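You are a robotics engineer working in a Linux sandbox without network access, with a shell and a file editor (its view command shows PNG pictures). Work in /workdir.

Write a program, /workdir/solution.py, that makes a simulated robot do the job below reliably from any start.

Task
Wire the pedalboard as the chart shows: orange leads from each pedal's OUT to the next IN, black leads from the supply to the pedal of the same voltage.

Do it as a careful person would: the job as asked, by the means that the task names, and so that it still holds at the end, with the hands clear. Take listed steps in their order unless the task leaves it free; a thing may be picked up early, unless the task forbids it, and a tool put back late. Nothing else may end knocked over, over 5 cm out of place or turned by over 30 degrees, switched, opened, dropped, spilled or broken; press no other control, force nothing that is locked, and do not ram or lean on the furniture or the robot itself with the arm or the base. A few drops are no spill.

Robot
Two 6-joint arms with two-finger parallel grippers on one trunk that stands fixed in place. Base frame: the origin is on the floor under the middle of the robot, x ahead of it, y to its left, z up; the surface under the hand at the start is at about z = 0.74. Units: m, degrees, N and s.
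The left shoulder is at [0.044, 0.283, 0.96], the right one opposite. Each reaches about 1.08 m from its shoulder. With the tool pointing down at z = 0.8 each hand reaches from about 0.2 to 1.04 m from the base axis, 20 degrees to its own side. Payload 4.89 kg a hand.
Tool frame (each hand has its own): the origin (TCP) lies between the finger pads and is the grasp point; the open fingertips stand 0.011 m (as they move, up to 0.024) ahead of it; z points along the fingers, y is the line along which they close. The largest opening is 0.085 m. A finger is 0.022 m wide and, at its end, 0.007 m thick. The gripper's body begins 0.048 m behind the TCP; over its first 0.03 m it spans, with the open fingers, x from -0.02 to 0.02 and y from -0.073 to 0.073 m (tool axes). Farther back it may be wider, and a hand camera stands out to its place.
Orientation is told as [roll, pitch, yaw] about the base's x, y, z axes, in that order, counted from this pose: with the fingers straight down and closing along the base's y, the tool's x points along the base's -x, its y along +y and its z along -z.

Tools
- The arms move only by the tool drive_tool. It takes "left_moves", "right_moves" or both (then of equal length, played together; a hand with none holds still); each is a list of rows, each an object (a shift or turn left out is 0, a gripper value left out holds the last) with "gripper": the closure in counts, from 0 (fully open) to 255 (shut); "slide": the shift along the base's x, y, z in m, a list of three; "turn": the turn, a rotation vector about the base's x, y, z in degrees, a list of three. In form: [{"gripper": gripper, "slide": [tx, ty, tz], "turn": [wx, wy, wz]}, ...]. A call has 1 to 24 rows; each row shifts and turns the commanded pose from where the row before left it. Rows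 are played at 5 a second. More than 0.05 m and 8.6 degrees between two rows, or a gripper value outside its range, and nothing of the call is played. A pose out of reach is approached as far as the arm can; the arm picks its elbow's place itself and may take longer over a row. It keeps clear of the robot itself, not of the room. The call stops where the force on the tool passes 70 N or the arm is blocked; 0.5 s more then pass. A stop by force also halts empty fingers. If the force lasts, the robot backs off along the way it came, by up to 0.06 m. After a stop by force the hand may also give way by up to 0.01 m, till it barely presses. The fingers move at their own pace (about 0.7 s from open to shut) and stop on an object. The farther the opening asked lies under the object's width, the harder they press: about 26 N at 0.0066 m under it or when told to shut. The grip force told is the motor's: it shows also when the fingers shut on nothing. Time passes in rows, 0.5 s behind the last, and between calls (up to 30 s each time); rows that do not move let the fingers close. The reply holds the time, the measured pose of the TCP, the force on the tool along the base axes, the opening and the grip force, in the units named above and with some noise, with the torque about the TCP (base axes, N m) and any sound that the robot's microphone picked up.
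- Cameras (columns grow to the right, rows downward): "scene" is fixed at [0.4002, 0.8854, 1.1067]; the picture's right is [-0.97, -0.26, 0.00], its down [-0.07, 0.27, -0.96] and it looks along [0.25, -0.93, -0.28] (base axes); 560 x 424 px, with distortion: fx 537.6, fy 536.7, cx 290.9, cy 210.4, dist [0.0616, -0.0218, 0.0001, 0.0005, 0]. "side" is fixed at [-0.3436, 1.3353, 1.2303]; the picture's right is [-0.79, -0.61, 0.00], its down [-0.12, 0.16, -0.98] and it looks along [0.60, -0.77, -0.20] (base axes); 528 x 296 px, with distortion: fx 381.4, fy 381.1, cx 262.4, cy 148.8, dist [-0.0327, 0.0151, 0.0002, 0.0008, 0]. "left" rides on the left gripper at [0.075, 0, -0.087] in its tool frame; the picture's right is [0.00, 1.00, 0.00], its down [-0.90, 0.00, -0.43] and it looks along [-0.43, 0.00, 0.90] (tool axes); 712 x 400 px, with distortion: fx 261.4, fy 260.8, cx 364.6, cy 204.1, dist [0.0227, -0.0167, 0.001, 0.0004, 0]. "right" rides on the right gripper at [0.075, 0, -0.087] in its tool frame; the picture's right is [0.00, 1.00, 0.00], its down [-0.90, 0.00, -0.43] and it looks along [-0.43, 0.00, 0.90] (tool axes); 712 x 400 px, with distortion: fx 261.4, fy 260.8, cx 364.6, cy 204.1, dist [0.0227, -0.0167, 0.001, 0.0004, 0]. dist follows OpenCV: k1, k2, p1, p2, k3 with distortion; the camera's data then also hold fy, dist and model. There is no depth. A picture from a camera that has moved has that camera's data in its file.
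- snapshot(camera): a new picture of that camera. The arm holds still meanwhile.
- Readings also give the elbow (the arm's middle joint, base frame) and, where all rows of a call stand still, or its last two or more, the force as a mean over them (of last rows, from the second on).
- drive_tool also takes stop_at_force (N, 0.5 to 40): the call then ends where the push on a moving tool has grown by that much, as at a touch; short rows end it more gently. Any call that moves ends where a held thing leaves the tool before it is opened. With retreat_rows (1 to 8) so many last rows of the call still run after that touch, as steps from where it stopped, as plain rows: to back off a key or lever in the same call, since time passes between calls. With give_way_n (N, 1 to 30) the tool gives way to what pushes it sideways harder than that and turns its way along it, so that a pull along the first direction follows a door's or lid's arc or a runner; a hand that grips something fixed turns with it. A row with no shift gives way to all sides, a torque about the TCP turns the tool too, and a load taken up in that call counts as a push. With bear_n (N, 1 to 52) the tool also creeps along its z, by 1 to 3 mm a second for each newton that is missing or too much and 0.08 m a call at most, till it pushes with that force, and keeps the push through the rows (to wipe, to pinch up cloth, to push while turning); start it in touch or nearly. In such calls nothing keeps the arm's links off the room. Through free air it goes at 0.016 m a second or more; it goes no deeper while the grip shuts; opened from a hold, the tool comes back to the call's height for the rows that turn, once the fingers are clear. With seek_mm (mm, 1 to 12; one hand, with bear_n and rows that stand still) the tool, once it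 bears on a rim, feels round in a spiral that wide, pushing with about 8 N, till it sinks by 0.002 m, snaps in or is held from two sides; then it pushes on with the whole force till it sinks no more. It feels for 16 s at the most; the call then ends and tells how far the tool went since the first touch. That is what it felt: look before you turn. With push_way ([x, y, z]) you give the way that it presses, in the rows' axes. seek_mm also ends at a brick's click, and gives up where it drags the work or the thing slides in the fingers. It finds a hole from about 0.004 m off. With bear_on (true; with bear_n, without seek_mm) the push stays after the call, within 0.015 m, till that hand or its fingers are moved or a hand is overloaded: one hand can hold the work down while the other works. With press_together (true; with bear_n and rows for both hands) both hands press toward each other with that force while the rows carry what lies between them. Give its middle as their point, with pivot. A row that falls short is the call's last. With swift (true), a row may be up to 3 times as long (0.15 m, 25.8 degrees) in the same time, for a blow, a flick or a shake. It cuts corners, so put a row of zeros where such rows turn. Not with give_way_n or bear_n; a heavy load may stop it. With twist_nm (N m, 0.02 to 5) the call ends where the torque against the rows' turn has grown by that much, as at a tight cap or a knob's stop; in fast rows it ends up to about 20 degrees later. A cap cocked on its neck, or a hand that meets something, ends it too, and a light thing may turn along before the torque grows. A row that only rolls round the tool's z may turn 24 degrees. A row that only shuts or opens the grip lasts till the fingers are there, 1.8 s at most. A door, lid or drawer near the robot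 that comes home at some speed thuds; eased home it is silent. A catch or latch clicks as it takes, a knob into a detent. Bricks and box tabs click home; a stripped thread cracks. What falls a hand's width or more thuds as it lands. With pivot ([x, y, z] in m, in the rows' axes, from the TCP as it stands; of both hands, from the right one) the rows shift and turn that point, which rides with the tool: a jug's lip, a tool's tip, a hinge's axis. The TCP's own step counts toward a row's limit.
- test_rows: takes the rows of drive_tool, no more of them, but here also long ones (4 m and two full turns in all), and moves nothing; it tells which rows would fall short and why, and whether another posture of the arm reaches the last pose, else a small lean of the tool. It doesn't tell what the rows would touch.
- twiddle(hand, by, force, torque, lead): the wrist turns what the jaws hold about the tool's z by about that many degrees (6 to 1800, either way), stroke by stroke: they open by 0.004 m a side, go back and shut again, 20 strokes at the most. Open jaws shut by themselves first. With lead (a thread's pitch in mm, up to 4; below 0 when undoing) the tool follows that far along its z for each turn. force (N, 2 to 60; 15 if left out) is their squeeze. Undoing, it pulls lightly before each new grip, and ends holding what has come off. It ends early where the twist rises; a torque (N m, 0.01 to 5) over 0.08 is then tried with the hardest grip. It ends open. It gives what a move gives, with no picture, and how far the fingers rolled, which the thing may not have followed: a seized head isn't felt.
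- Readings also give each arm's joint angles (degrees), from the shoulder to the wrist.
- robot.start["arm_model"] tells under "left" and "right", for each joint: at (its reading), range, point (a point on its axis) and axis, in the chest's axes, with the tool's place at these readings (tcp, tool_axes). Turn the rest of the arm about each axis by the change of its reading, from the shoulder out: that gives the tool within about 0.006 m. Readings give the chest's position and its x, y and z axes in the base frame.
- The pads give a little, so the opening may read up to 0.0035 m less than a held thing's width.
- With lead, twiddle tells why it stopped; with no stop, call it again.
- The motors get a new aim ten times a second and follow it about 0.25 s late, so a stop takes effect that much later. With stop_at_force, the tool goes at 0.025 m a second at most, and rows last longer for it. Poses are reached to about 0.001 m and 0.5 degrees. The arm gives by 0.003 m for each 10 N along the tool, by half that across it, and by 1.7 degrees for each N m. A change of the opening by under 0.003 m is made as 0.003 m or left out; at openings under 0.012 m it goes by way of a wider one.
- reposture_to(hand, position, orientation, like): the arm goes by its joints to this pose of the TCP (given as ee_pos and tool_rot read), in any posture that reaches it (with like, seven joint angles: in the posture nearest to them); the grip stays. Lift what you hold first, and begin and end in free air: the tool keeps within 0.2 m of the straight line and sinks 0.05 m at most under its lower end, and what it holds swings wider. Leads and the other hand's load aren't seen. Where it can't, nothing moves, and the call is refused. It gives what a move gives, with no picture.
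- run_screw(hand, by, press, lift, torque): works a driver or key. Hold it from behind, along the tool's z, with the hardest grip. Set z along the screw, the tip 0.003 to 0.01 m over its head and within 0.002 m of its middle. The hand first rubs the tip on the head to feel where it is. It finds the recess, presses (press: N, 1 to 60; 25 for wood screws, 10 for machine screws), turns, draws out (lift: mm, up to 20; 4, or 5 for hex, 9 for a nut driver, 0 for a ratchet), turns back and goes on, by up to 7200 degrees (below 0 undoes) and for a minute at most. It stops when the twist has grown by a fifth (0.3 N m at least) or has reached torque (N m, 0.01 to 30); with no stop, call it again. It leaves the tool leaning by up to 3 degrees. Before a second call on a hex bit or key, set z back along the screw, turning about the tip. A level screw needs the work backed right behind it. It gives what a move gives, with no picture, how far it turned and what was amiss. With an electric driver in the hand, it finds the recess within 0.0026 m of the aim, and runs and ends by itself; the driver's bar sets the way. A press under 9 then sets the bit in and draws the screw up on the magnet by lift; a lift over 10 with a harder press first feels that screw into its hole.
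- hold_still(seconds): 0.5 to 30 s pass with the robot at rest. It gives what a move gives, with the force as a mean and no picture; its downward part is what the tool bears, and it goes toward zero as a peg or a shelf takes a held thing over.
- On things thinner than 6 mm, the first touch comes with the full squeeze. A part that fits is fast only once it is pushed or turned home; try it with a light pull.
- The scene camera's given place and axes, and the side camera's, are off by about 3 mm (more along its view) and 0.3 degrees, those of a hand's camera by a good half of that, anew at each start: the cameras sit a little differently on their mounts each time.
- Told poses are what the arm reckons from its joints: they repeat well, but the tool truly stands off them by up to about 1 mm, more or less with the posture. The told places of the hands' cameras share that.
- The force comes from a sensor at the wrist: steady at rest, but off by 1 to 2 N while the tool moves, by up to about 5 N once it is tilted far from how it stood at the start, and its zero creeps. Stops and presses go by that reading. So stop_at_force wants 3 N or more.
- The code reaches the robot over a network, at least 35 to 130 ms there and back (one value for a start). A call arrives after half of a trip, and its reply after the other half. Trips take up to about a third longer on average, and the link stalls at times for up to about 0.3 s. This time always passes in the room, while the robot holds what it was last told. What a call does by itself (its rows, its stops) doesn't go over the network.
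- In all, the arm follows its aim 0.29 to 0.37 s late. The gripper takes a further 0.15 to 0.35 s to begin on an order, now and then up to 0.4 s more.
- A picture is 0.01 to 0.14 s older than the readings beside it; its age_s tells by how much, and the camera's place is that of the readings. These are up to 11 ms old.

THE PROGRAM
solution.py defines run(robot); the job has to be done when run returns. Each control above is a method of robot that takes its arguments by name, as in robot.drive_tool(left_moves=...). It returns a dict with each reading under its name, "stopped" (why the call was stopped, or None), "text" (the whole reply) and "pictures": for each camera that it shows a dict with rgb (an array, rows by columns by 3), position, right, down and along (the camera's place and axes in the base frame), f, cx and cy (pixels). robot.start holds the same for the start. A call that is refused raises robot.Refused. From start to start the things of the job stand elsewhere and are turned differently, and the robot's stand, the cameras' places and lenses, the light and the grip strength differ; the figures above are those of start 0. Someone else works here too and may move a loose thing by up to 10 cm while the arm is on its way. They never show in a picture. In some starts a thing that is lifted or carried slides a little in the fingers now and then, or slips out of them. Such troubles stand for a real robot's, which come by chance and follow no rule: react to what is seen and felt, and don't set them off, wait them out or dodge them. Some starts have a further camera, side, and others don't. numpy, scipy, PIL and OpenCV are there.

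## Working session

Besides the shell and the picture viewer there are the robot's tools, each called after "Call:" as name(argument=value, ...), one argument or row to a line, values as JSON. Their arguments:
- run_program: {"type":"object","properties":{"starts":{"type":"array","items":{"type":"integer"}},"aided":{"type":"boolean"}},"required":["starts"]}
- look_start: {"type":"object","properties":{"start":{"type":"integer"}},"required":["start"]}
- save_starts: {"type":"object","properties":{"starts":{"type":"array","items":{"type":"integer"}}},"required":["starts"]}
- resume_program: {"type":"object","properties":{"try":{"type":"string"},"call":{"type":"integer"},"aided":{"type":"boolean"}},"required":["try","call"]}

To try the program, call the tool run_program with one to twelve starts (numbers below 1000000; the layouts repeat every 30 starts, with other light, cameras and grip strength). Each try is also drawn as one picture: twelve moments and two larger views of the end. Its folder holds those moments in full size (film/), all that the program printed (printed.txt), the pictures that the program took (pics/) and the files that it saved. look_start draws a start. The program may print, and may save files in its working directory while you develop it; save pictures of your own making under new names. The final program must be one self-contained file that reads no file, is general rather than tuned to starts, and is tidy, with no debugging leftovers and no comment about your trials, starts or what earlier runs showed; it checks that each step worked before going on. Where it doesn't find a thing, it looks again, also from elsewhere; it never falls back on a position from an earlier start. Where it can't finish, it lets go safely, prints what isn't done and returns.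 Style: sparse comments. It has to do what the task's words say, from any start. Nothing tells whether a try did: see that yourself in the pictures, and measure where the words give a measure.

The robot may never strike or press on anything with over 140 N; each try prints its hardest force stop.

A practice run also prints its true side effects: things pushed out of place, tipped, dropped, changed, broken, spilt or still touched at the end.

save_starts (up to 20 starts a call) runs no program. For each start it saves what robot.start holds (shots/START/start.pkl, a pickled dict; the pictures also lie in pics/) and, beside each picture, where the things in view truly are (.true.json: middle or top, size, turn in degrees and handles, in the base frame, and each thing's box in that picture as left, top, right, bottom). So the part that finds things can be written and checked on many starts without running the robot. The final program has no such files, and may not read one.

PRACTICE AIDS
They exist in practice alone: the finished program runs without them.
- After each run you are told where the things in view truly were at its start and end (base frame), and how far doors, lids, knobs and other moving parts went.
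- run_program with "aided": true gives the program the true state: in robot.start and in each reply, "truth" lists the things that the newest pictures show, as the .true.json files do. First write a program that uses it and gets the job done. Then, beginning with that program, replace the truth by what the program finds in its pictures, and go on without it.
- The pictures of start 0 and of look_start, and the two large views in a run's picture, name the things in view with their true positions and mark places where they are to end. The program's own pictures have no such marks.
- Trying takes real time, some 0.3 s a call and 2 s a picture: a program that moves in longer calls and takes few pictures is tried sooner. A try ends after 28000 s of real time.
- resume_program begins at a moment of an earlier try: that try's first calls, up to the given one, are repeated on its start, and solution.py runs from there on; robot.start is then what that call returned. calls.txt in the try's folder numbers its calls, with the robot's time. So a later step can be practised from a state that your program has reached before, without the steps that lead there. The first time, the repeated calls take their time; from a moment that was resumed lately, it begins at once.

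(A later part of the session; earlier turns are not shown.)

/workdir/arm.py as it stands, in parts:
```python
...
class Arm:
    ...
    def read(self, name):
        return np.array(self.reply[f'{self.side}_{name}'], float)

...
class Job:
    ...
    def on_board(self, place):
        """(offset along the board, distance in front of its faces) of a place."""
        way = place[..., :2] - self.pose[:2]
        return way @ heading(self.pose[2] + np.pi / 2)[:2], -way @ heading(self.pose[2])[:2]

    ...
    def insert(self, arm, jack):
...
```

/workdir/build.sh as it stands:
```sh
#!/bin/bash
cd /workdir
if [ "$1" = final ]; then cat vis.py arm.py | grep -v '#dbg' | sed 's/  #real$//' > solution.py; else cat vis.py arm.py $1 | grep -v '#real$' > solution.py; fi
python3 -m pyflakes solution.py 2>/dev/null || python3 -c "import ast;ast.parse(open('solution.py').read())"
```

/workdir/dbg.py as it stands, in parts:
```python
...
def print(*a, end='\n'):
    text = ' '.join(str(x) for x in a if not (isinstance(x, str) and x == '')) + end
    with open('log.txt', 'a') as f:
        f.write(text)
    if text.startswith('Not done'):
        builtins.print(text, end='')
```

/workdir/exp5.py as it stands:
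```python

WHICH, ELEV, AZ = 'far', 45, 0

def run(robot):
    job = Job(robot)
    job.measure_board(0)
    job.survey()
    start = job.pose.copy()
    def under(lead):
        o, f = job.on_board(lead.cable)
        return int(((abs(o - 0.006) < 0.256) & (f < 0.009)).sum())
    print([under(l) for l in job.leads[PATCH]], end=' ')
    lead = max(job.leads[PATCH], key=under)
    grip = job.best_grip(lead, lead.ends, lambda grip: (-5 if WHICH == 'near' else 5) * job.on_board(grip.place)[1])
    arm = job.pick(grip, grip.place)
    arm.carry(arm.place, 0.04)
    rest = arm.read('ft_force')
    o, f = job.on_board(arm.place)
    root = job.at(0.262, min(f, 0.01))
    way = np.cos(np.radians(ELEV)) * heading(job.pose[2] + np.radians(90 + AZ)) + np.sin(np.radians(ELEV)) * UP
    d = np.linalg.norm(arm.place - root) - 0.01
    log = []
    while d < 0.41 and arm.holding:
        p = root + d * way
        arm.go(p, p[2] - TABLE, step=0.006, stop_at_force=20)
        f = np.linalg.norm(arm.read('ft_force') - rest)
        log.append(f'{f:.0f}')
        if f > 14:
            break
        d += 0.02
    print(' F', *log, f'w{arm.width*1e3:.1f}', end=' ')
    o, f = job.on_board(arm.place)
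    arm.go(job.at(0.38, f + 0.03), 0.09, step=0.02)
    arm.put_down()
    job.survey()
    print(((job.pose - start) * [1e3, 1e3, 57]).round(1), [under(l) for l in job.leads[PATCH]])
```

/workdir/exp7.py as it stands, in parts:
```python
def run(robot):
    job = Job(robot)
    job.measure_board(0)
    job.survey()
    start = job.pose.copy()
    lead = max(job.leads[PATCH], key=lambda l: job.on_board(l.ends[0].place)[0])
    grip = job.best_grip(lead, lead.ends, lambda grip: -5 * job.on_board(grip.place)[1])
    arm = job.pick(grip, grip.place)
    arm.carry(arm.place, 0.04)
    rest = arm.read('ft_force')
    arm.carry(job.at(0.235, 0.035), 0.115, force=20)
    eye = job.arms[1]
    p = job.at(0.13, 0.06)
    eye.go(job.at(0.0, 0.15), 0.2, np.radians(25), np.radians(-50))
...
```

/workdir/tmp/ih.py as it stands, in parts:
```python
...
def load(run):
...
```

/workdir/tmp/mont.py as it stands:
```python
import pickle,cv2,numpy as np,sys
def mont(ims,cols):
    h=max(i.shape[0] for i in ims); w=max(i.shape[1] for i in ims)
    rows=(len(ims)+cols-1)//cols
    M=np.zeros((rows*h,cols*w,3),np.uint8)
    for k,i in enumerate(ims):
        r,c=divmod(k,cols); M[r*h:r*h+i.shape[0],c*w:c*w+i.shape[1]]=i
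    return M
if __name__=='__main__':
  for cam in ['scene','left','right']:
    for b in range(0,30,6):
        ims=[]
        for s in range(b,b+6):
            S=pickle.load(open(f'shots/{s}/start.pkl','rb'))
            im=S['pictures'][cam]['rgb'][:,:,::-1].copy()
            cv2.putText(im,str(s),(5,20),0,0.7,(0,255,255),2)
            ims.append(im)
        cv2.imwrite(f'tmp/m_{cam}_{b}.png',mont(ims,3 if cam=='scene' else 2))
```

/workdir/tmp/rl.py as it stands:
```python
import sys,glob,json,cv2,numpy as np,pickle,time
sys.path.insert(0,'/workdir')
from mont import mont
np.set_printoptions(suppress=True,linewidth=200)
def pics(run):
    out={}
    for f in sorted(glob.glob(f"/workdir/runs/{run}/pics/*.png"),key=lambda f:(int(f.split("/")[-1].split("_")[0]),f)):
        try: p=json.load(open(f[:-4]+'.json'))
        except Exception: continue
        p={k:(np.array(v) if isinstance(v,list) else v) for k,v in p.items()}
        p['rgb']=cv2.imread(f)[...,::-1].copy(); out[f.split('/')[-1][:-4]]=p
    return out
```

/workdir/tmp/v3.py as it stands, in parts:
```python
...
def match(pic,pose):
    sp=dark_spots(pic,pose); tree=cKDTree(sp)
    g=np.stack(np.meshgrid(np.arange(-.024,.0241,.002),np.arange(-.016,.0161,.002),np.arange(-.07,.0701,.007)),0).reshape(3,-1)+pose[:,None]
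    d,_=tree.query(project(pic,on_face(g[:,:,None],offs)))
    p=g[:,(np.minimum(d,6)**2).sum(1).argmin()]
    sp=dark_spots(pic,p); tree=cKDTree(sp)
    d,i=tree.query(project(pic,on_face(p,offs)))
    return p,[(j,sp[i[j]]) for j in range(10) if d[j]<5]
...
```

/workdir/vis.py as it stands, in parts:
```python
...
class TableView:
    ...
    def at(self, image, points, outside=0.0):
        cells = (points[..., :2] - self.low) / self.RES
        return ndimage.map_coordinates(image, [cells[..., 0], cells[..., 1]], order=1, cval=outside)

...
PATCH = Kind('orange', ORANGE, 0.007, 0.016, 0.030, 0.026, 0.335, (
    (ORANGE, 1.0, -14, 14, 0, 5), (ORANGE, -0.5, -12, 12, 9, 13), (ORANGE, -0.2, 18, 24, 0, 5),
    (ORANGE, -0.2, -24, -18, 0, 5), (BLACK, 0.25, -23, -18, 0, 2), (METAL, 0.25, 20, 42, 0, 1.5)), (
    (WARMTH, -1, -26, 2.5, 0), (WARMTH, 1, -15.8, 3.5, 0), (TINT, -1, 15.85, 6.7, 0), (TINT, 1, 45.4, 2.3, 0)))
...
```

View /workdir/tmp/a.png

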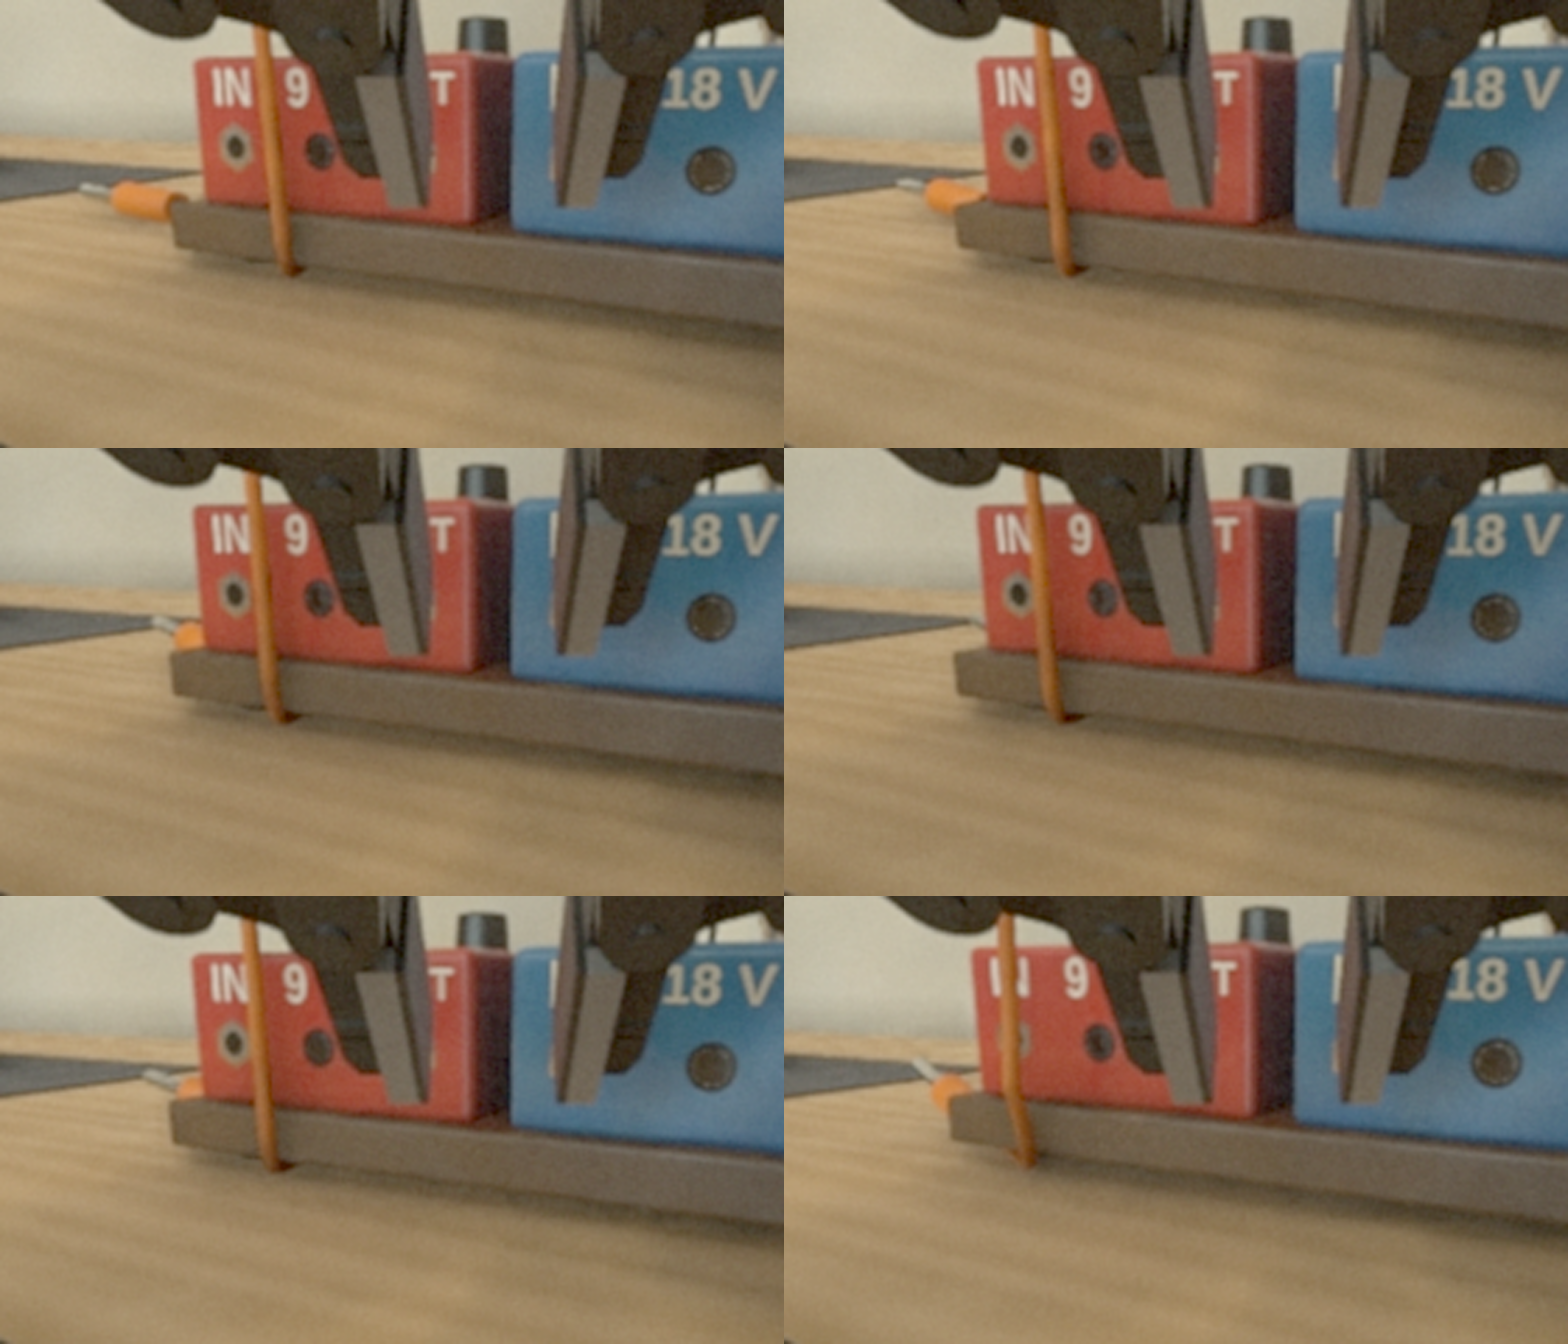

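```bash
cd /workdir && python3 - <<'E'
s=open('exp5.py').read()
s=s.replace("'far', 45, 0","'near', 68, 8").replace("if f > 14:","if f > 22 or f > 7 and d > 0.36:").replace("d += 0.02","d += 0.015")
s=s.replace("lead = max(job.leads[PATCH], key=under)","lead = max(job.leads[PATCH], key=lambda l: job.on_board(l.ends[0].place)[0])")
s=s.replace("root = job.at(0.262, min(f, 0.01))","root = job.at(0.25, min(f, 0.01))")
open('exp5.py','w').write(s)
E
./build.sh exp5.py
```

```text
(no output)
```

Call:
run_program(
  starts=[4,6,7,9,22,36],
)

```text
start 4: the program ran to its end; ended at 90 s after 67 calls; force stops 0; side effects: none; picture: runs/022_start4/film.png
truly, at the start (base frame, m): patch lead middle [0.746, 0.256, 0.743]; patch plug middle [0.675, 0.351, 0.747], turned 34.0 degrees; patch plug middle [0.713, 0.37, 0.747], turned -155.0 degrees; patch lead middle [0.648, -0.039, 0.743]; patch plug middle [0.597, 0.068, 0.747], turned 23.0 degrees; patch plug middle [0.638, 0.08, 0.747], turned 159.0 degrees; patch lead middle [0.635, -0.354, 0.743]; patch plug middle [0.597, -0.241, 0.747], turned 16.0 degrees; patch plug middle [0.639, -0.235, 0.747], turned 155.0 degrees; power lead middle [0.56, 0.284, 0.743]; power plug middle [0.537, 0.39, 0.746], turned 27.0 degrees; power plug middle [0.579, 0.391, 0.746], turned 7.0 degrees; power lead middle [0.47, -0.029, 0.743]; power plug middle [0.488, 0.078, 0.746], turned 6.0 degrees; power plug middle [0.527, 0.064, 0.746], turned -15.0 degrees; power lead middle [0.474, -0.245, 0.743]
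truly, at the end (base frame, m): patch lead middle [0.739, 0.318, 0.757]; patch plug middle [0.631, 0.367, 0.747], turned 28.0 degrees; patch plug middle [0.842, 0.388, 0.748], turned -44.0 degrees; patch lead middle [0.644, -0.041, 0.743]; patch plug middle [0.597, 0.068, 0.747], turned 27.0 degrees; patch plug middle [0.639, 0.078, 0.747], turned 173.0 degrees; patch lead middle [0.635, -0.354, 0.743]; patch plug middle [0.597, -0.241, 0.747], turned 16.0 degrees; patch plug middle [0.639, -0.235, 0.747], turned 155.0 degrees; power lead middle [0.56, 0.284, 0.743]; power plug middle [0.537, 0.39, 0.746], turned 27.0 degrees; power plug middle [0.579, 0.391, 0.746], turned 7.0 degrees; power lead middle [0.47, -0.029, 0.743]; power plug middle [0.488, 0.078, 0.746], turned 6.0 degrees; power plug middle [0.527, 0.064, 0.746], turned -15.0 degrees; power lead middle [0.474, -0.245, 0.743]
[ 0.6923 -0.0266 -0.036 ] [ 0.6927 -0.0276 -0.0365] (19, 17) [[-0.0, 0.0005, 0.0018], [0.0009, 0.0011, -0.0018]]
[0, 5, 0]  l@37,3,118 c0.0     F 11 10 9 10 8 8 8 8 3 2 3 3 3 3 2 3 3 2 2 2 w14.1 board [-10.5  -3.6  10.6] 0.98
[-10.5  -3.7   2.5] [4, 0, 0]

start 6: the program ran to its end; ended at 85 s after 64 calls; force stops 0; side effects: none; picture: runs/022_start6/film.png
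truly, at the start (base frame, m): patch lead middle [0.745, 0.209, 0.743]; patch plug middle [0.714, 0.324, 0.747], turned 171.0 degrees; patch plug middle [0.756, 0.327, 0.747], turned 173.0 degrees; patch lead middle [0.671, -0.16, 0.743]; patch plug middle [0.653, -0.047, 0.747], turned 14.0 degrees; patch plug middle [0.695, -0.047, 0.747], turned 83.0 degrees; patch lead middle [0.671, -0.35, 0.745]; patch plug middle [0.655, -0.232, 0.747], turned -122.0 degrees; patch plug middle [0.697, -0.234, 0.747], turned 38.0 degrees; power lead middle [0.595, 0.198, 0.743]; power plug middle [0.545, 0.295, 0.746], turned 43.0 degrees; power plug middle [0.585, 0.306, 0.746], turned 22.0 degrees; power lead middle [0.608, -0.064, 0.743]; power plug middle [0.567, 0.037, 0.746], turned 38.0 degrees; power plug middle [0.608, 0.045, 0.746], turned 28.0 degrees; power lead middle [0.643, -0.341, 0.742]
truly, at the end (base frame, m): patch lead middle [0.708, 0.254, 0.751]; patch plug middle [0.673, 0.361, 0.752], turned -156.0 degrees; patch plug middle [0.671, 0.306, 0.748], turned -85.0 degrees; patch lead middle [0.671, -0.16, 0.743]; patch plug middle [0.653, -0.047, 0.747], turned 12.0 degrees; patch plug middle [0.695, -0.047, 0.747], turned 95.0 degrees; patch lead middle [0.671, -0.35, 0.745]; patch plug middle [0.655, -0.232, 0.747], turned -122.0 degrees; patch plug middle [0.697, -0.234, 0.747], turned 38.0 degrees; power lead middle [0.595, 0.198, 0.743]; power plug middle [0.545, 0.295, 0.746], turned 43.0 degrees; power plug middle [0.585, 0.306, 0.746], turned 22.0 degrees; power lead middle [0.608, -0.064, 0.743]; power plug middle [0.567, 0.037, 0.746], turned 38.0 degrees; power plug middle [0.608, 0.045, 0.746], turned 28.0 degrees; power lead middle [0.643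, -0.341, 0.742]
[ 0.7319 -0.048  -0.0237] [ 0.7313 -0.0467 -0.0239] (19, 17) [[-0.0005, -0.0004, -0.0024], [-0.0005, 0.0006, -0.0007]]
[0, 0, 5]  l@36,2,97 c0.0     F 1 1 1 7 8 8 9 10 10 15 15 13 15 15 17 7 11 1 1 1 1 w13.7 board [ 8.8  4.  -8.9] 0.99
[ 8.8  4.1 -2. ] [0, 0, 0]

start 7: the program ran to its end; ended at 94 s after 66 calls; force stops 0; side effects: none; picture: runs/022_start7/film.png
truly, at the start (base frame, m): patch lead middle [0.679, 0.249, 0.743]; patch plug middle [0.648, 0.364, 0.747], turned 6.0 degrees; patch plug middle [0.69, 0.368, 0.747], turned 170.0 degrees; patch lead middle [0.553, -0.001, 0.744]; patch plug middle [0.545, 0.118, 0.747], turned 179.0 degrees; patch plug middle [0.586, 0.114, 0.747], turned 173.0 degrees; patch lead middle [0.55, -0.265, 0.743]; patch plug middle [0.548, -0.147, 0.747], turned -1.0 degrees; patch plug middle [0.589, -0.153, 0.747], turned 137.0 degrees; power lead middle [0.489, 0.171, 0.743]; power plug middle [0.421, 0.256, 0.746], turned 48.0 degrees; power plug middle [0.458, 0.275, 0.746], turned 84.0 degrees; power lead middle [0.507, 0.042, 0.743]; power plug middle [0.423, 0.111, 0.746], turned 42.0 degrees; power plug middle [0.456, 0.138, 0.746], turned -155.0 degrees; power lead middle [0.445, -0.196, 0.743]
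truly, at the end (base frame, m): patch lead middle [0.673, 0.335, 0.76]; patch plug middle [0.587, 0.388, 0.747], turned 12.0 degrees; patch plug middle [0.774, 0.408, 0.748], turned -41.0 degrees; patch lead middle [0.553, -0.001, 0.744]; patch plug middle [0.545, 0.118, 0.747], turned 179.0 degrees; patch plug middle [0.586, 0.114, 0.747], turned 173.0 degrees; patch lead middle [0.55, -0.265, 0.743]; patch plug middle [0.548, -0.147, 0.747], turned -1.0 degrees; patch plug middle [0.589, -0.153, 0.747], turned 137.0 degrees; power lead middle [0.489, 0.171, 0.743]; power plug middle [0.421, 0.256, 0.746], turned 48.0 degrees; power plug middle [0.458, 0.275, 0.746], turned 84.0 degrees; power lead middle [0.507, 0.042, 0.743]; power plug middle [0.423, 0.111, 0.746], turned 42.0 degrees; power plug middle [0.456, 0.138, 0.746], turned -155.0 degrees; power lead middle [0.445, -0.196, 0.743]
[ 0.6256 -0.0058  0.0131] [ 0.6272 -0.0062  0.0099] (18, 16) [[0.0005, -0.0016, 0.002], [-0.0016, 0.0004, -0.0002]]
[0, 14, 0]  l@36,-3,96 c0.0     F 12 13 10 10 8 8 10 7 8 7 5 5 5 5 6 5 5 4 5 5 5 w13.5 board [-4.4 -1.5  4.2] 0.99
[-4.4 -1.5  1. ] [0, 0, 0]

start 9: the program ran to its end; ended at 96 s after 70 calls; force stops 0; side effects: none; picture: runs/022_start9/film.png
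truly, at the start (base frame, m): patch lead middle [0.666, 0.144, 0.743]; patch plug middle [0.707, 0.255, 0.747], turned -27.0 degrees; patch plug middle [0.743, 0.234, 0.747], turned -28.0 degrees; patch lead middle [0.624, -0.13, 0.743]; patch plug middle [0.604, -0.013, 0.747], turned 11.0 degrees; patch plug middle [0.646, -0.013, 0.747], turned 141.0 degrees; patch lead middle [0.638, -0.365, 0.743]; patch plug middle [0.593, -0.255, 0.747], turned 21.0 degrees; patch plug middle [0.634, -0.246, 0.747], turned 155.0 degrees; power lead middle [0.515, 0.093, 0.742]; power plug middle [0.462, 0.166, 0.746], turned 25.0 degrees; power plug middle [0.504, 0.171, 0.746], turned 12.0 degrees; power lead middle [0.571, -0.058, 0.742]; power plug middle [0.526, 0.034, 0.746], turned 169.0 degrees; power plug middle [0.563, 0.053, 0.746], turned 40.0 degrees; power lead middle [0.417, -0.244, 0.743]
truly, at the end (base frame, m): patch lead middle [0.651, 0.151, 0.746]; patch plug middle [0.653, 0.272, 0.748], turned -60.0 degrees; patch plug middle [0.66, 0.217, 0.747], turned -127.0 degrees; patch lead middle [0.624, -0.13, 0.743]; patch plug middle [0.604, -0.013, 0.747], turned 11.0 degrees; patch plug middle [0.646, -0.013, 0.747], turned 141.0 degrees; patch lead middle [0.638, -0.365, 0.743]; patch plug middle [0.593, -0.255, 0.747], turned 21.0 degrees; patch plug middle [0.634, -0.246, 0.747], turned 155.0 degrees; power lead middle [0.515, 0.093, 0.742]; power plug middle [0.462, 0.166, 0.746], turned 25.0 degrees; power plug middle [0.504, 0.171, 0.746], turned 12.0 degrees; power lead middle [0.571, -0.058, 0.742]; power plug middle [0.526, 0.034, 0.746], turned 169.0 degrees; power plug middle [0.563, 0.053, 0.746], turned 40.0 degrees; power lead middle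 [0.417, -0.244, 0.743]
[ 0.6882 -0.1195  0.0254] [ 0.6877 -0.1175  0.0277] (19, 16) [[0.0001, -0.0, 0.0009], [-0.0001, -0.0002, -0.0019]]
[7, 0, 0]  l@36,-2,60 c0.0     F 0 0 0 1 0 1 0 0 1 1 3 9 9 10 11 8 11 0 1 0 0 w14.0 board [ 17.9   8.6 -19. ] 0.99
[17.7  8.3 -4.3] [0, 0, 0]

start 22: the program ran to its end; ended at 93 s after 65 calls; force stops 0; side effects: none; picture: runs/022_start22/film.png
truly, at the start (base frame, m): patch lead middle [0.677, 0.111, 0.743]; patch plug middle [0.603, 0.203, 0.747], turned 168.0 degrees; patch plug middle [0.639, 0.223, 0.747], turned 43.0 degrees; patch lead middle [0.606, -0.201, 0.743]; patch plug middle [0.595, -0.081, 0.747], turned -8.0 degrees; patch plug middle [0.636, -0.091, 0.747], turned 35.0 degrees; patch lead middle [0.623, -0.412, 0.744]; patch plug middle [0.602, -0.295, 0.747], turned 178.0 degrees; patch plug middle [0.646, -0.295, 0.747], turned 178.0 degrees; power lead middle [0.541, 0.228, 0.743]; power plug middle [0.54, 0.337, 0.746], turned 14.0 degrees; power plug middle [0.581, 0.329, 0.746], turned -5.0 degrees; power lead middle [0.522, -0.055, 0.743]; power plug middle [0.558, 0.048, 0.746], turned -4.0 degrees; power plug middle [0.594, 0.027, 0.746], turned -24.0 degrees; power lead middle [0.566, -0.355, 0.743]
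truly, at the end (base frame, m): patch lead middle [0.716, 0.24, 0.757]; patch plug middle [0.609, 0.332, 0.75], turned -116.0 degrees; patch plug middle [0.69, 0.256, 0.747], turned -79.0 degrees; patch lead middle [0.606, -0.201, 0.743]; patch plug middle [0.595, -0.081, 0.747], turned -8.0 degrees; patch plug middle [0.636, -0.091, 0.747], turned 35.0 degrees; patch lead middle [0.623, -0.412, 0.744]; patch plug middle [0.602, -0.295, 0.747], turned 178.0 degrees; patch plug middle [0.646, -0.295, 0.747], turned 178.0 degrees; power lead middle [0.541, 0.228, 0.743]; power plug middle [0.54, 0.337, 0.746], turned 14.0 degrees; power plug middle [0.581, 0.329, 0.746], turned 18.0 degrees; power lead middle [0.522, -0.055, 0.743]; power plug middle [0.558, 0.048, 0.746], turned -4.0 degrees; power plug middle [0.594, 0.027, 0.746], turned -24.0 degrees; power lead middle [0.566, -0.355, 0.743]
[ 0.6954 -0.0786  0.0196] [ 0.6966 -0.0802  0.0233] (19, 16) [[-0.0008, -0.0014, 0.0018], [0.0009, 0.002, -0.0007]]
[0, 0, 5]  l@28,8,121 c0.0     F 2 4 6 6 8 9 8 8 10 10 9 9 9 8 7 1 1 1 1 1 0 1 1 w14.1 board [ 0.4  0.6 -1.6] 0.98
[ 0.4  0.6 -0.4] [0, 0, 0]

start 36: the program ran to its end; ended at 87 s after 61 calls; force stops 0; side effects: none; picture: runs/022_start36/film.png
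truly, at the start (base frame, m): patch lead middle [0.745, 0.209, 0.743]; patch plug middle [0.714, 0.324, 0.747], turned 171.0 degrees; patch plug middle [0.756, 0.327, 0.747], turned 173.0 degrees; patch lead middle [0.671, -0.16, 0.743]; patch plug middle [0.653, -0.047, 0.747], turned 14.0 degrees; patch plug middle [0.695, -0.047, 0.747], turned 83.0 degrees; patch lead middle [0.671, -0.35, 0.745]; patch plug middle [0.655, -0.232, 0.747], turned -122.0 degrees; patch plug middle [0.697, -0.234, 0.747], turned 38.0 degrees; power lead middle [0.595, 0.198, 0.743]; power plug middle [0.545, 0.295, 0.746], turned 43.0 degrees; power plug middle [0.585, 0.306, 0.746], turned 22.0 degrees; power lead middle [0.608, -0.064, 0.743]; power plug middle [0.567, 0.037, 0.746], turned 38.0 degrees; power plug middle [0.608, 0.045, 0.746], turned 28.0 degrees; power lead middle [0.643, -0.341, 0.742]
truly, at the end (base frame, m): patch lead middle [0.694, 0.217, 0.75]; patch plug middle [0.681, 0.347, 0.748], turned -167.0 degrees; patch plug middle [0.697, 0.298, 0.75], turned -9.0 degrees; patch lead middle [0.671, -0.16, 0.743]; patch plug middle [0.653, -0.047, 0.747], turned 12.0 degrees; patch plug middle [0.695, -0.047, 0.747], turned 93.0 degrees; patch lead middle [0.671, -0.35, 0.745]; patch plug middle [0.655, -0.232, 0.747], turned -122.0 degrees; patch plug middle [0.697, -0.234, 0.747], turned 38.0 degrees; power lead middle [0.595, 0.198, 0.743]; power plug middle [0.545, 0.295, 0.746], turned 43.0 degrees; power plug middle [0.585, 0.306, 0.746], turned 22.0 degrees; power lead middle [0.608, -0.064, 0.743]; power plug middle [0.567, 0.037, 0.746], turned 38.0 degrees; power plug middle [0.608, 0.045, 0.746], turned 28.0 degrees; power lead middle [0.643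, -0.341, 0.742]
[ 0.7319 -0.0454 -0.0272] [ 0.731  -0.0471 -0.0229] (19, 17) [[-0.0005, -0.0012, -0.0008], [-0.0014, 0.0006, -0.0006]]
[0, 0, 7]  l@36,3,96 c0.0     F 2 2 0 8 8 8 9 7 9 14 15 15 13 15 15 16 1 1 1 1 1 w13.6 board [ 5.4  2.7 -5.3] 0.99
[ 5.4  2.7 -1.2] [0, 5, 0]
```

```bash
cd /workdir && cat runs/017_start*/log.txt | grep -E "^(first|second) (0.137|0.181|-0.075|0.075|-0.137|-0.206)" | grep BLOCKED | sed -E 's/ c[0-9.]+//; s/hole //g; s/\[\[/[/g; s/\]\]/]/g; s/grip/|/g' | cut -c1-260; echo; cat runs/017_start*/log.txt | grep -E "^(first|second) (0.137|0.181|-0.075|0.075|-0.137|-0.206)" | grep -c " in "; cat runs/017_start*/log.txt | grep -E "^(first|second) (-0.106|0.000|-0.031|0.106|0.031|0.212)" | grep BLOCKED | cut -c1-250
```

```text
first -0.137 [-24.  16.] r@-14,10,-5 | 0.8,0.0,0.3 [0.4, -0.8] BLOCKED 2:1 F [-0.  1. -1.] | 0.6,0.8,2.3 [-0.0, -0.8] in 3:-0 30:13 max 17 F [-7.1 -0.5 -1.1] at [ 1.3 -1.8]
second 0.181 l@26,10,44 | -1.2,0.2,1.1 [-0.4, -1.6] BLOCKED 1:-1 F [ 1. -2. -0.] | -0.8,0.6,2.6 [-0.8, -1.6] BLOCKED 1:-0 F [ 0.  0. -2.] | -0.7,0.6,2.3 [-0.4, -1.6] BLOCKED -1:1 F [-0.  0. -1.] SETBACK the plug would not go in -> [24. 13.]
first 0.137 [31. 10.] l@21,22,-53 | -1.8,0.4,0.6 [-0.0, -0.0] BLOCKED 2:0 F [-0.  0. -0.] | -1.5,0.2,1.1 [-0.0, 0.4] in 5:-2 32:9 max 21 F [-5.6 -1.1 -1.7] at [ 1.7 -2.6]board [ 0.8  0.3 -1.1] 0.99
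second 0.137 l@10,10,-96 | -0.9,0.0,0.9 [-0.4, -0.8] BLOCKED 2:0 F [-0.  0. -0.] | -1.1,0.0,0.6 [-0.4, -1.2] in 10:-2 31:13 max 20 F [-6.2  0.8 -0.7] at [ 1.3 -2.9]
first 0.137 [32. 10.] l@22,20,-47 | -1.3,1.6,5.7 [0.8, 0.4] BLOCKED 0:1 F [-1. -1.  0.] | -1.6,0.0,0.3 [0.8, 0.4] in 8:-3 29:9 max 15 F [-6.2  0.2 -1.4] at [ 1.3 -1.8]
first 0.137 [21. 11.] l@12,16,-38 | -0.1,1.0,3.4 [-0.4, -0.8] BLOCKED 1:1 F [-1. -0.  0.] | -0.2,0.6,0.6 [-0.0, -0.8] in 20:-2 30:9 max 13 F [-4.3 -0.1 -0.9] at [-0.8 -1.7]
first 0.137 [34. 12.] l@24,15,-26 | -1.4,-0.2,0.0 [1.2, 5.2] BLOCKED 10:0 11:5 17:2 20:10 24:8 24:14 25:20 29:17 32:18 35:17 F [-17.   5.  -0.] | -2.4,0.4,-2.9 [] BLOCKED 12:1 12:14 F [-14.   1.   3.] | -2.1,0.0,-0.9 [] BLOCKED 13:0 13:17 F [-17.   3.   3.] SE
first 0.137 [28. 12.] l@26,18,0 | -0.5,0.0,0.3 [] BLOCKED -5:0 F [-0.  0. -0.] | -0.4,0.0,0.6 [] BLOCKED -4:-0 F [0. 0. 0.] | -0.4,0.0,0.3 [] BLOCKED -3:-0 F [ 0.  0. -1.] SETBACK the plug would not go in -> [ 8. 13.]board [ 2.9  1.3 -2.7] 0.66
first 0.137 [26.  9.] l@8,13,-18 | -0.4,0.4,-2.0 [] BLOCKED -6:0 F [-0.  0. -1.] | 0.1,0.0,-1.7 [] BLOCKED -3:-0 F [0. 0. 0.] | -0.3,0.4,-2.0 [] BLOCKED -3:-0 F [ 0.  0. -0.] SETBACK the plug would not go in -> [ 8. 13.]board [ 2.3  1.2 -2.7] 0.7
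first 0.181 [ 8. 13.] l@25,8,107 | -0.5,-0.2,0.0 [-0.0, 6.0] BLOCKED -5:0 F [-0.  0. -1.] | -1.0,0.4,-2.3 [0.8, -1.6] in 16:-2 26:9 max 12 F [-4.7 -1.3 -1.4] at [-0.8 -0.7]board [-4.2 -0.  -3.2] 0.97
second 0.137 l@11,12,-56 | 0.8,0.2,-1.1 [-0.0, -0.4] BLOCKED 1:1 F [-1. -1. -0.] | 0.6,0.2,-1.1 [-0.0, -0.4] in 18:1 28:10 max 16 F [-4.8 -0.3 -2. ] at [-1.  -1.7]
first 0.137 [32. 12.] l@25,16,-20 | -0.5,0.2,0.3 [1.2, 5.6] BLOCKED 10:2 11:5 14:4 19:6 20:10 24:8 25:12 26:20 31:14 32:19 F [-19.   4.  -1.] | -1.0,0.4,-2.0 [] BLOCKED 12:0 13:14 F [-14.   1.   1.] | -1.0,0.4,-2.0 [] BLOCKED 12:1 13:13 F [-13.   0.   4.] SETB
first 0.137 [25. 11.] l@6,12,-44 | -1.3,0.0,0.3 [1.2, 2.0] BLOCKED 10:-2 12:1 15:5 19:5 22:13 23:18 26:16 28:18 32:18 35:18 F [-18.   4.   3.] | -1.8,0.4,-2.0 [1.6, 3.2] BLOCKED 5:1 5:10 F [-10.  -0.   3.] | -1.7,0.4,-2.3 [1.6, 3.2] in 18:-3 37:11 max 19 F [-5
second 0.181 l@22,12,33 | -1.3,2.0,-7.4 [-0.0, -1.2] BLOCKED 1:-0 F [ 0.  1. -1.] | -1.3,2.2,-7.7 [-0.0, -1.2] BLOCKED 2:1 F [-1. -0. -0.] | -1.6,2.4,-8.9 [-0.0, -1.2] BLOCKED 1:0 F [-0.  0.  0.] SETBACK the plug would not go in -> [24. 13.]
second -0.206 r@-26,17,-78 | -0.6,0.2,1.1 [-0.4, -0.0] BLOCKED 19:-2 19:14 22:15 25:16 29:11 31:15 34:14 37:13 39:16 F [-16.  -3.   3.] | -1.0,0.4,-0.6 [-1.2, 4.0] BLOCKED 5:1 6:10 F [-10.  -2.   3.] | -0.7,0.2,-0.3 [-1.2, 4.0] in 25:-1 36:13 max 13 F [-7.7  0
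first -0.075 [ 8. 11.] r@-1,15,-32 | -0.9,0.0,0.3 [-0.4, -0.4] BLOCKED 2:0 F [-0.  0. -1.] | -0.6,0.0,0.3 [-0.8, -0.4] in 10:-2 31:11 max 19 F [-4.2  1.2 -2.3] at [ 1.  -2.8]

78
```

```bash
cd /workdir && cat > tmp/aim.py <<'E'
import re,glob,sys,numpy as np
np.set_printoptions(suppress=True,linewidth=200,precision=2)
OR={'0.137','0.181','-0.075','0.075','-0.137','-0.206'}
rows=[]
for d in sorted(glob.glob(f'/workdir/runs/{sys.argv[1]}*')):
    t=open(d+'/log.txt').read()
    yaw=float(re.findall(r'[-0-9.]+',t)[2])
    for l in t.split('\n'):
        m=re.match(r'(first|second) (\S+).* ([lr])@',l)
        if not m or ' in ' not in l or 'BLOCKED' in l: continue
        g=re.search(r'grip (\S+),(\S+),(\S+) hole (\[.*?\]) in (\S+):(\S+) (\S+):(\S+) max (\d+) F \[(.*?)\] at \[(.*?)\]',l)
        if not g: continue
        h=eval(g[4]); h=h[0] if h else [np.nan,np.nan]
        F=np.array(g[10].split(),float); at=np.array(g[11].split(),float)
        rows.append((int(d.split('start')[1]),m[2] in OR,m[3]=='l',float(g[3]),*h,float(g[9]),F[1]-F[0]*yaw,F[2],*at,float(m[2]),yaw))
R=np.array(rows,float)
print('start n orange left | tilt holeL holeV max Fy Fz atL atV')
for o in (1,0):
    for a in (1,0):
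        r=R[(R[:,1]==o)&(R[:,2]==a)]
        print(o,a,len(r),np.nanmean(r[:,3:11],0),np.nanstd(r[:,3:11],0))
for s in np.unique(R[:,0]):
    print(int(s),*[np.nanmean(R[(R[:,0]==s)&(R[:,2]==a)][:,[4,5,7,8,9,10]],0) for a in (1,0)],R[R[:,0]==s][0,-1])
E
python3 tmp/aim.py 017 2>/dev/null
```

```text
start n orange left | tilt holeL holeV max Fy Fz atL atV
1 1 27 [-0.64 -0.04 -0.74 14.85  0.03 -1.07  0.41 -0.4 ] [2.57 0.44 0.59 2.69 1.35 0.73 0.83 0.35]
1 0 35 [ 0.33 -0.24 -0.63 15.31  0.13 -1.19  0.17 -0.34] [1.51 0.41 0.59 2.81 1.22 0.8  0.63 0.29]
0 1 31 [ 0.06 -0.09 -0.58 10.81  0.64 -1.21  0.42 -0.69] [0.52 0.36 0.6  1.45 1.74 0.82 0.95 0.28]
0 0 39 [-0.16 -0.21 -0.48 10.82  0.02 -1.03  0.11 -0.75] [0.88 0.29 0.5  1.13 1.27 1.06 0.58 0.31]
41 [ 0.5  -0.2  -0.01 -0.4   0.07 -0.55] [-0.24 -1.36  1.39 -0.92  0.8  -0.7 ] 0.0452
42 [ 0.   -0.8   0.2  -0.85  0.88 -0.53] [ 0.08 -1.12  0.64 -1.11  0.81 -0.34] -0.0329
44 [-0.47 -1.47 -2.31 -1.45 -1.15 -0.5 ] [-0.13 -0.67 -1.   -1.67 -0.4  -0.53] -0.0375
46 [ 0.    0.    2.09 -1.16  1.12 -0.6 ] [-0.08 -0.56  0.33 -0.9   0.25 -0.33] 0.0378
48 [-0.27 -1.07  1.44 -1.23  1.03 -0.4 ] [ 0.16 -0.64 -0.65 -0.94  0.06 -0.51] 0.0035
50 [ 0.   -0.1   0.26 -1.88  0.22 -0.85] [ 0.08 -1.2   0.18 -0.8  -0.43 -0.35] -0.0151
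53 [ 0.6   0.1   1.41 -0.76  1.48 -0.54] [-0.9   0.5  -0.94 -1.07 -0.58 -0.58] -0.0099
56 [-0.27 -0.8  -0.87 -1.23 -0.62 -0.6 ] [-0.08 -0.16  0.7  -0.66  0.22 -0.58] -0.0173
64 [-0.5  -1.2   1.39 -1.3   1.13 -0.43] [-0.48 -0.32  0.74 -1.8   0.1  -0.88] -0.0382
66 [nan nan nan nan nan nan] [-0.56 -0.08 -1.82 -0.95 -0.66 -0.56] -0.0238
67 [ 0.27 -0.93  1.45 -0.96  0.98 -0.5 ] [-0.1  -0.4   1.19 -0.54  0.74 -0.66] 0.017
69 [-0.4  -0.8   1.08 -1.07  0.97 -0.53] [-0.56 -0.64  0.53 -1.79  0.68 -0.65] 0.0261
```

```bash
cd /workdir && python3 - <<'E'
import sys
sys.path.insert(0,'/workdir/tmp')
from rl import *
P=pics('017_start66')
ks=list(P)[-62:-30]
for k in ks: print(k,P[k]['position'].round(2),P[k]['along'].round(2),P[k]['right'].round(2))
E
ls runs/017_start66/film
```

```text
862_left [0.3  0.14 1.12] [ 0.43  0.   -0.9 ] [-0.  1.  0.]
863_right [ 0.38 -0.32  1.12] [ 0.43  0.   -0.9 ] [-0.  1.  0.]
866_right [ 0.51 -0.19  0.96] [ 0.41 -0.13 -0.9 ] [0.31 0.95 0.01]
878_left [0.57 0.19 1.12] [ 0.43  0.   -0.9 ] [-0.  1.  0.]
879_right [ 0.66 -0.27  1.12] [ 0.43  0.   -0.9 ] [-0.  1.  0.]
881_left [0.29 0.14 1.12] [ 0.43  0.   -0.9 ] [-0.  1.  0.]
882_right [ 0.38 -0.32  1.12] [ 0.44 -0.   -0.9 ] [-0.  1. -0.]
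885_left [ 0.62 -0.08  0.96] [-0.39 -0.17 -0.91] [ 0.4  -0.92 -0.  ]
896_left [ 0.63 -0.15  0.88] [-0.36  0.23 -0.9 ] [-0.52 -0.86 -0.01]
897_right [ 0.32 -0.48  1.15] [ 0.43  0.   -0.9 ] [-0.  1.  0.]
901_left [ 0.63 -0.15  0.88] [-0.36  0.23 -0.9 ] [-0.52 -0.86 -0.01]
902_right [ 0.36 -0.45  1.14] [ 0.43  0.   -0.9 ] [-0.  1.  0.]
906_left [ 0.63 -0.15  0.89] [-0.35  0.24 -0.9 ] [-0.52 -0.85 -0.02]
907_right [ 0.4  -0.43  1.14] [ 0.43  0.   -0.9 ] [-0.  1.  0.]
911_left [ 0.63 -0.15  0.89] [-0.35  0.24 -0.9 ] [-0.52 -0.85 -0.02]
912_right [ 0.44 -0.41  1.14] [ 0.43  0.   -0.9 ] [-0.  1.  0.]
916_left [ 0.63 -0.15  0.89] [-0.35  0.25 -0.9 ] [-0.52 -0.85 -0.03]
917_right [ 0.47 -0.38  1.13] [ 0.43  0.   -0.9 ] [-0.  1.  0.]
921_left [ 0.63 -0.15  0.89] [-0.35  0.25 -0.9 ] [-0.53 -0.85 -0.03]
922_right [ 0.51 -0.36  1.13] [ 0.43  0.   -0.9 ] [-0.  1.  0.]
924_left [ 0.63 -0.15  0.89] [-0.35  0.25 -0.9 ] [-0.53 -0.85 -0.03]
925_right [ 0.47 -0.35  1.13] [ 0.43  0.   -0.9 ] [-0.  1.  0.]
930_left [ 0.63 -0.15  0.89] [-0.34  0.25 -0.9 ] [-0.53 -0.85 -0.04]
931_right [ 0.51 -0.33  1.12] [ 0.43  0.   -0.9 ] [-0.  1.  0.]
933_left [ 0.63 -0.15  0.89] [-0.34  0.25 -0.9 ] [-0.53 -0.85 -0.04]
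934_right [ 0.53 -0.3   1.12] [ 0.43  0.   -0.9 ] [-0.  1.  0.]
936_left [ 0.62 -0.15  0.89] [-0.34  0.25 -0.9 ] [-0.53 -0.85 -0.04]
937_right [ 0.49 -0.29  1.12] [ 0.43  0.   -0.9 ] [-0.  1.  0.]
940_right [ 0.48 -0.22  1.07] [ 0.43 -0.02 -0.9 ] [0.04 1.   0.  ]
955_left [ 0.62 -0.15  0.9 ] [-0.34  0.26 -0.91] [-0.53 -0.85 -0.05]
956_right [ 0.43 -0.33  1.  ] [ 0.14  0.41 -0.9 ] [-0.95  0.32 -0.  ]
960_left [ 0.62 -0.15  0.9 ] [-0.33  0.27 -0.91] [-0.54 -0.84 -0.06]
00_0s.png
01_55s.png
02_101s.png
03_172s.png
04_278s.png
05_384s.png
06_593s.png
07_772s.png
08_949s.png
09_1170s.png
10_1375s.png
11_1637s.png
```

View /workdir/runs/017_start66/film.png

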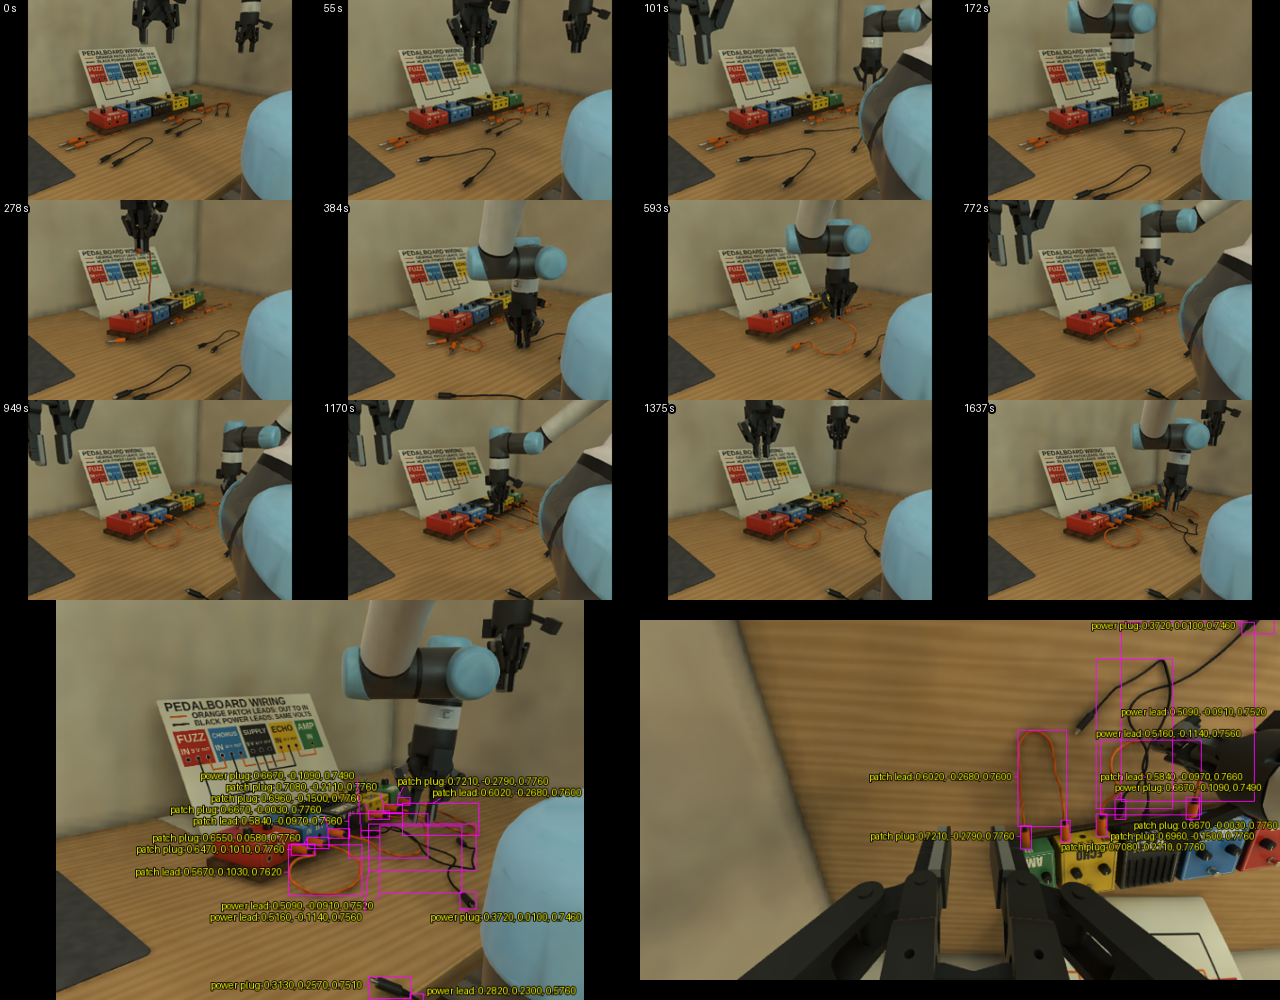

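```bash
cd /workdir && cat runs/017_start66/printed.txt | head -20; awk '$2>1385 && $2<1470' runs/017_start66/calls.txt | tr '\n' ';' | cut -c1-2500; python3 - <<'E'
import json,glob
for n in ('885_left','896_left','901_left'):
    print(json.load(open(f'/workdir/runs/017_start66/pics/{n}.json')))
E
```

```text
Not done: FUZZ OUT to CHORUS IN
Not done: ECHO OUT to AMP IN
Not done: SUPPLY to ECHO
Not done: SUPPLY to CHORUS
Not done: SUPPLY to FUZZ
769 1385.8 s drive_tool;770 1387.8 s drive_tool;771 1389.5 s drive_tool;772 1391.0 s drive_tool;773 1393.1 s drive_tool;774 1394.5 s drive_tool;775 1396.7 s drive_tool;776 1399.6 s drive_tool;777 1401.1 s drive_tool;778 1402.6 s drive_tool;779 1405.4 s drive_tool;780 1405.5 s snapshot;781 1405.6 s snapshot;782 1407.8 s drive_tool;783 1408.0 s snapshot;784 1408.0 s snapshot;785 1412.4 s drive_tool;786 1414.7 s drive_tool;787 1414.8 s snapshot;788 1416.1 s drive_tool;789 1418.2 s drive_tool;790 1419.9 s drive_tool;791 1421.4 s drive_tool;792 1423.7 s drive_tool;793 1425.1 s drive_tool;794 1426.2 s drive_tool;795 1428.7 s drive_tool;796 1430.2 s drive_tool;797 1431.7 s drive_tool;798 1434.5 s drive_tool;799 1434.6 s snapshot;800 1434.7 s snapshot;801 1436.9 s drive_tool;802 1437.0 s snapshot;803 1437.1 s snapshot;804 1441.7 s drive_tool;805 1443.6 s drive_tool;806 1443.7 s snapshot;807 1445.0 s drive_tool;808 1447.2 s drive_tool;809 1448.7 s drive_tool;810 1450.2 s drive_tool;811 1453.1 s drive_tool;812 1460.1 s drive_tool;813 1463.3 s drive_tool;814 1464.8 s drive_tool;815 1466.3 s drive_tool;816 1469.0 s drive_tool;817 1469.1 s snapshot;818 1469.2 s snapshot;
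{'position': [0.6202, -0.0814, 0.9578], 'right': [0.3988, -0.917, -0.0009], 'down': [-0.8306, -0.3616, 0.4236], 'along': [-0.3888, -0.1682, -0.9058], 'f': 261.4, 'cx': 364.6, 'cy': 204.1, 'fy': 260.8, 'dist': [0.0227, -0.0167, 0.001, 0.0004, 0], 'model': 'radial', 'age_s': 0.02}
{'position': [0.6338, -0.1492, 0.8838], 'right': [-0.5156, -0.8567, -0.0124], 'down': [-0.7765, 0.4612, 0.4293], 'along': [-0.3621, 0.231, -0.903], 'f': 261.4, 'cx': 364.6, 'cy': 204.1, 'fy': 260.8, 'dist': [0.0227, -0.0167, 0.001, 0.0004, 0], 'model': 'radial', 'age_s': 0.045}
{'position': [0.6333, -0.1495, 0.8848], 'right': [-0.515, -0.8571, -0.0116], 'down': [-0.7768, 0.4609, 0.4292], 'along': [-0.3626, 0.2301, -0.9031], 'f': 261.4, 'cx': 364.6, 'cy': 204.1, 'fy': 260.8, 'dist': [0.0227, -0.0167, 0.001, 0.0004, 0], 'model': 'radial', 'age_s': 0.029}
```

```bash
cd /workdir && python3 - <<'E'
import sys
sys.path.insert(0,'/workdir/tmp')
from rl import *
P=pics('017_start66')
ims=[(255*(P[k]['rgb'][...,::-1]/255)**0.7).astype('u1') for k in ('885_left','896_left','936_left','937_right')]
cv2.imwrite('tmp/a.png',mont(ims,2))
E
```

```text
(no output)
```

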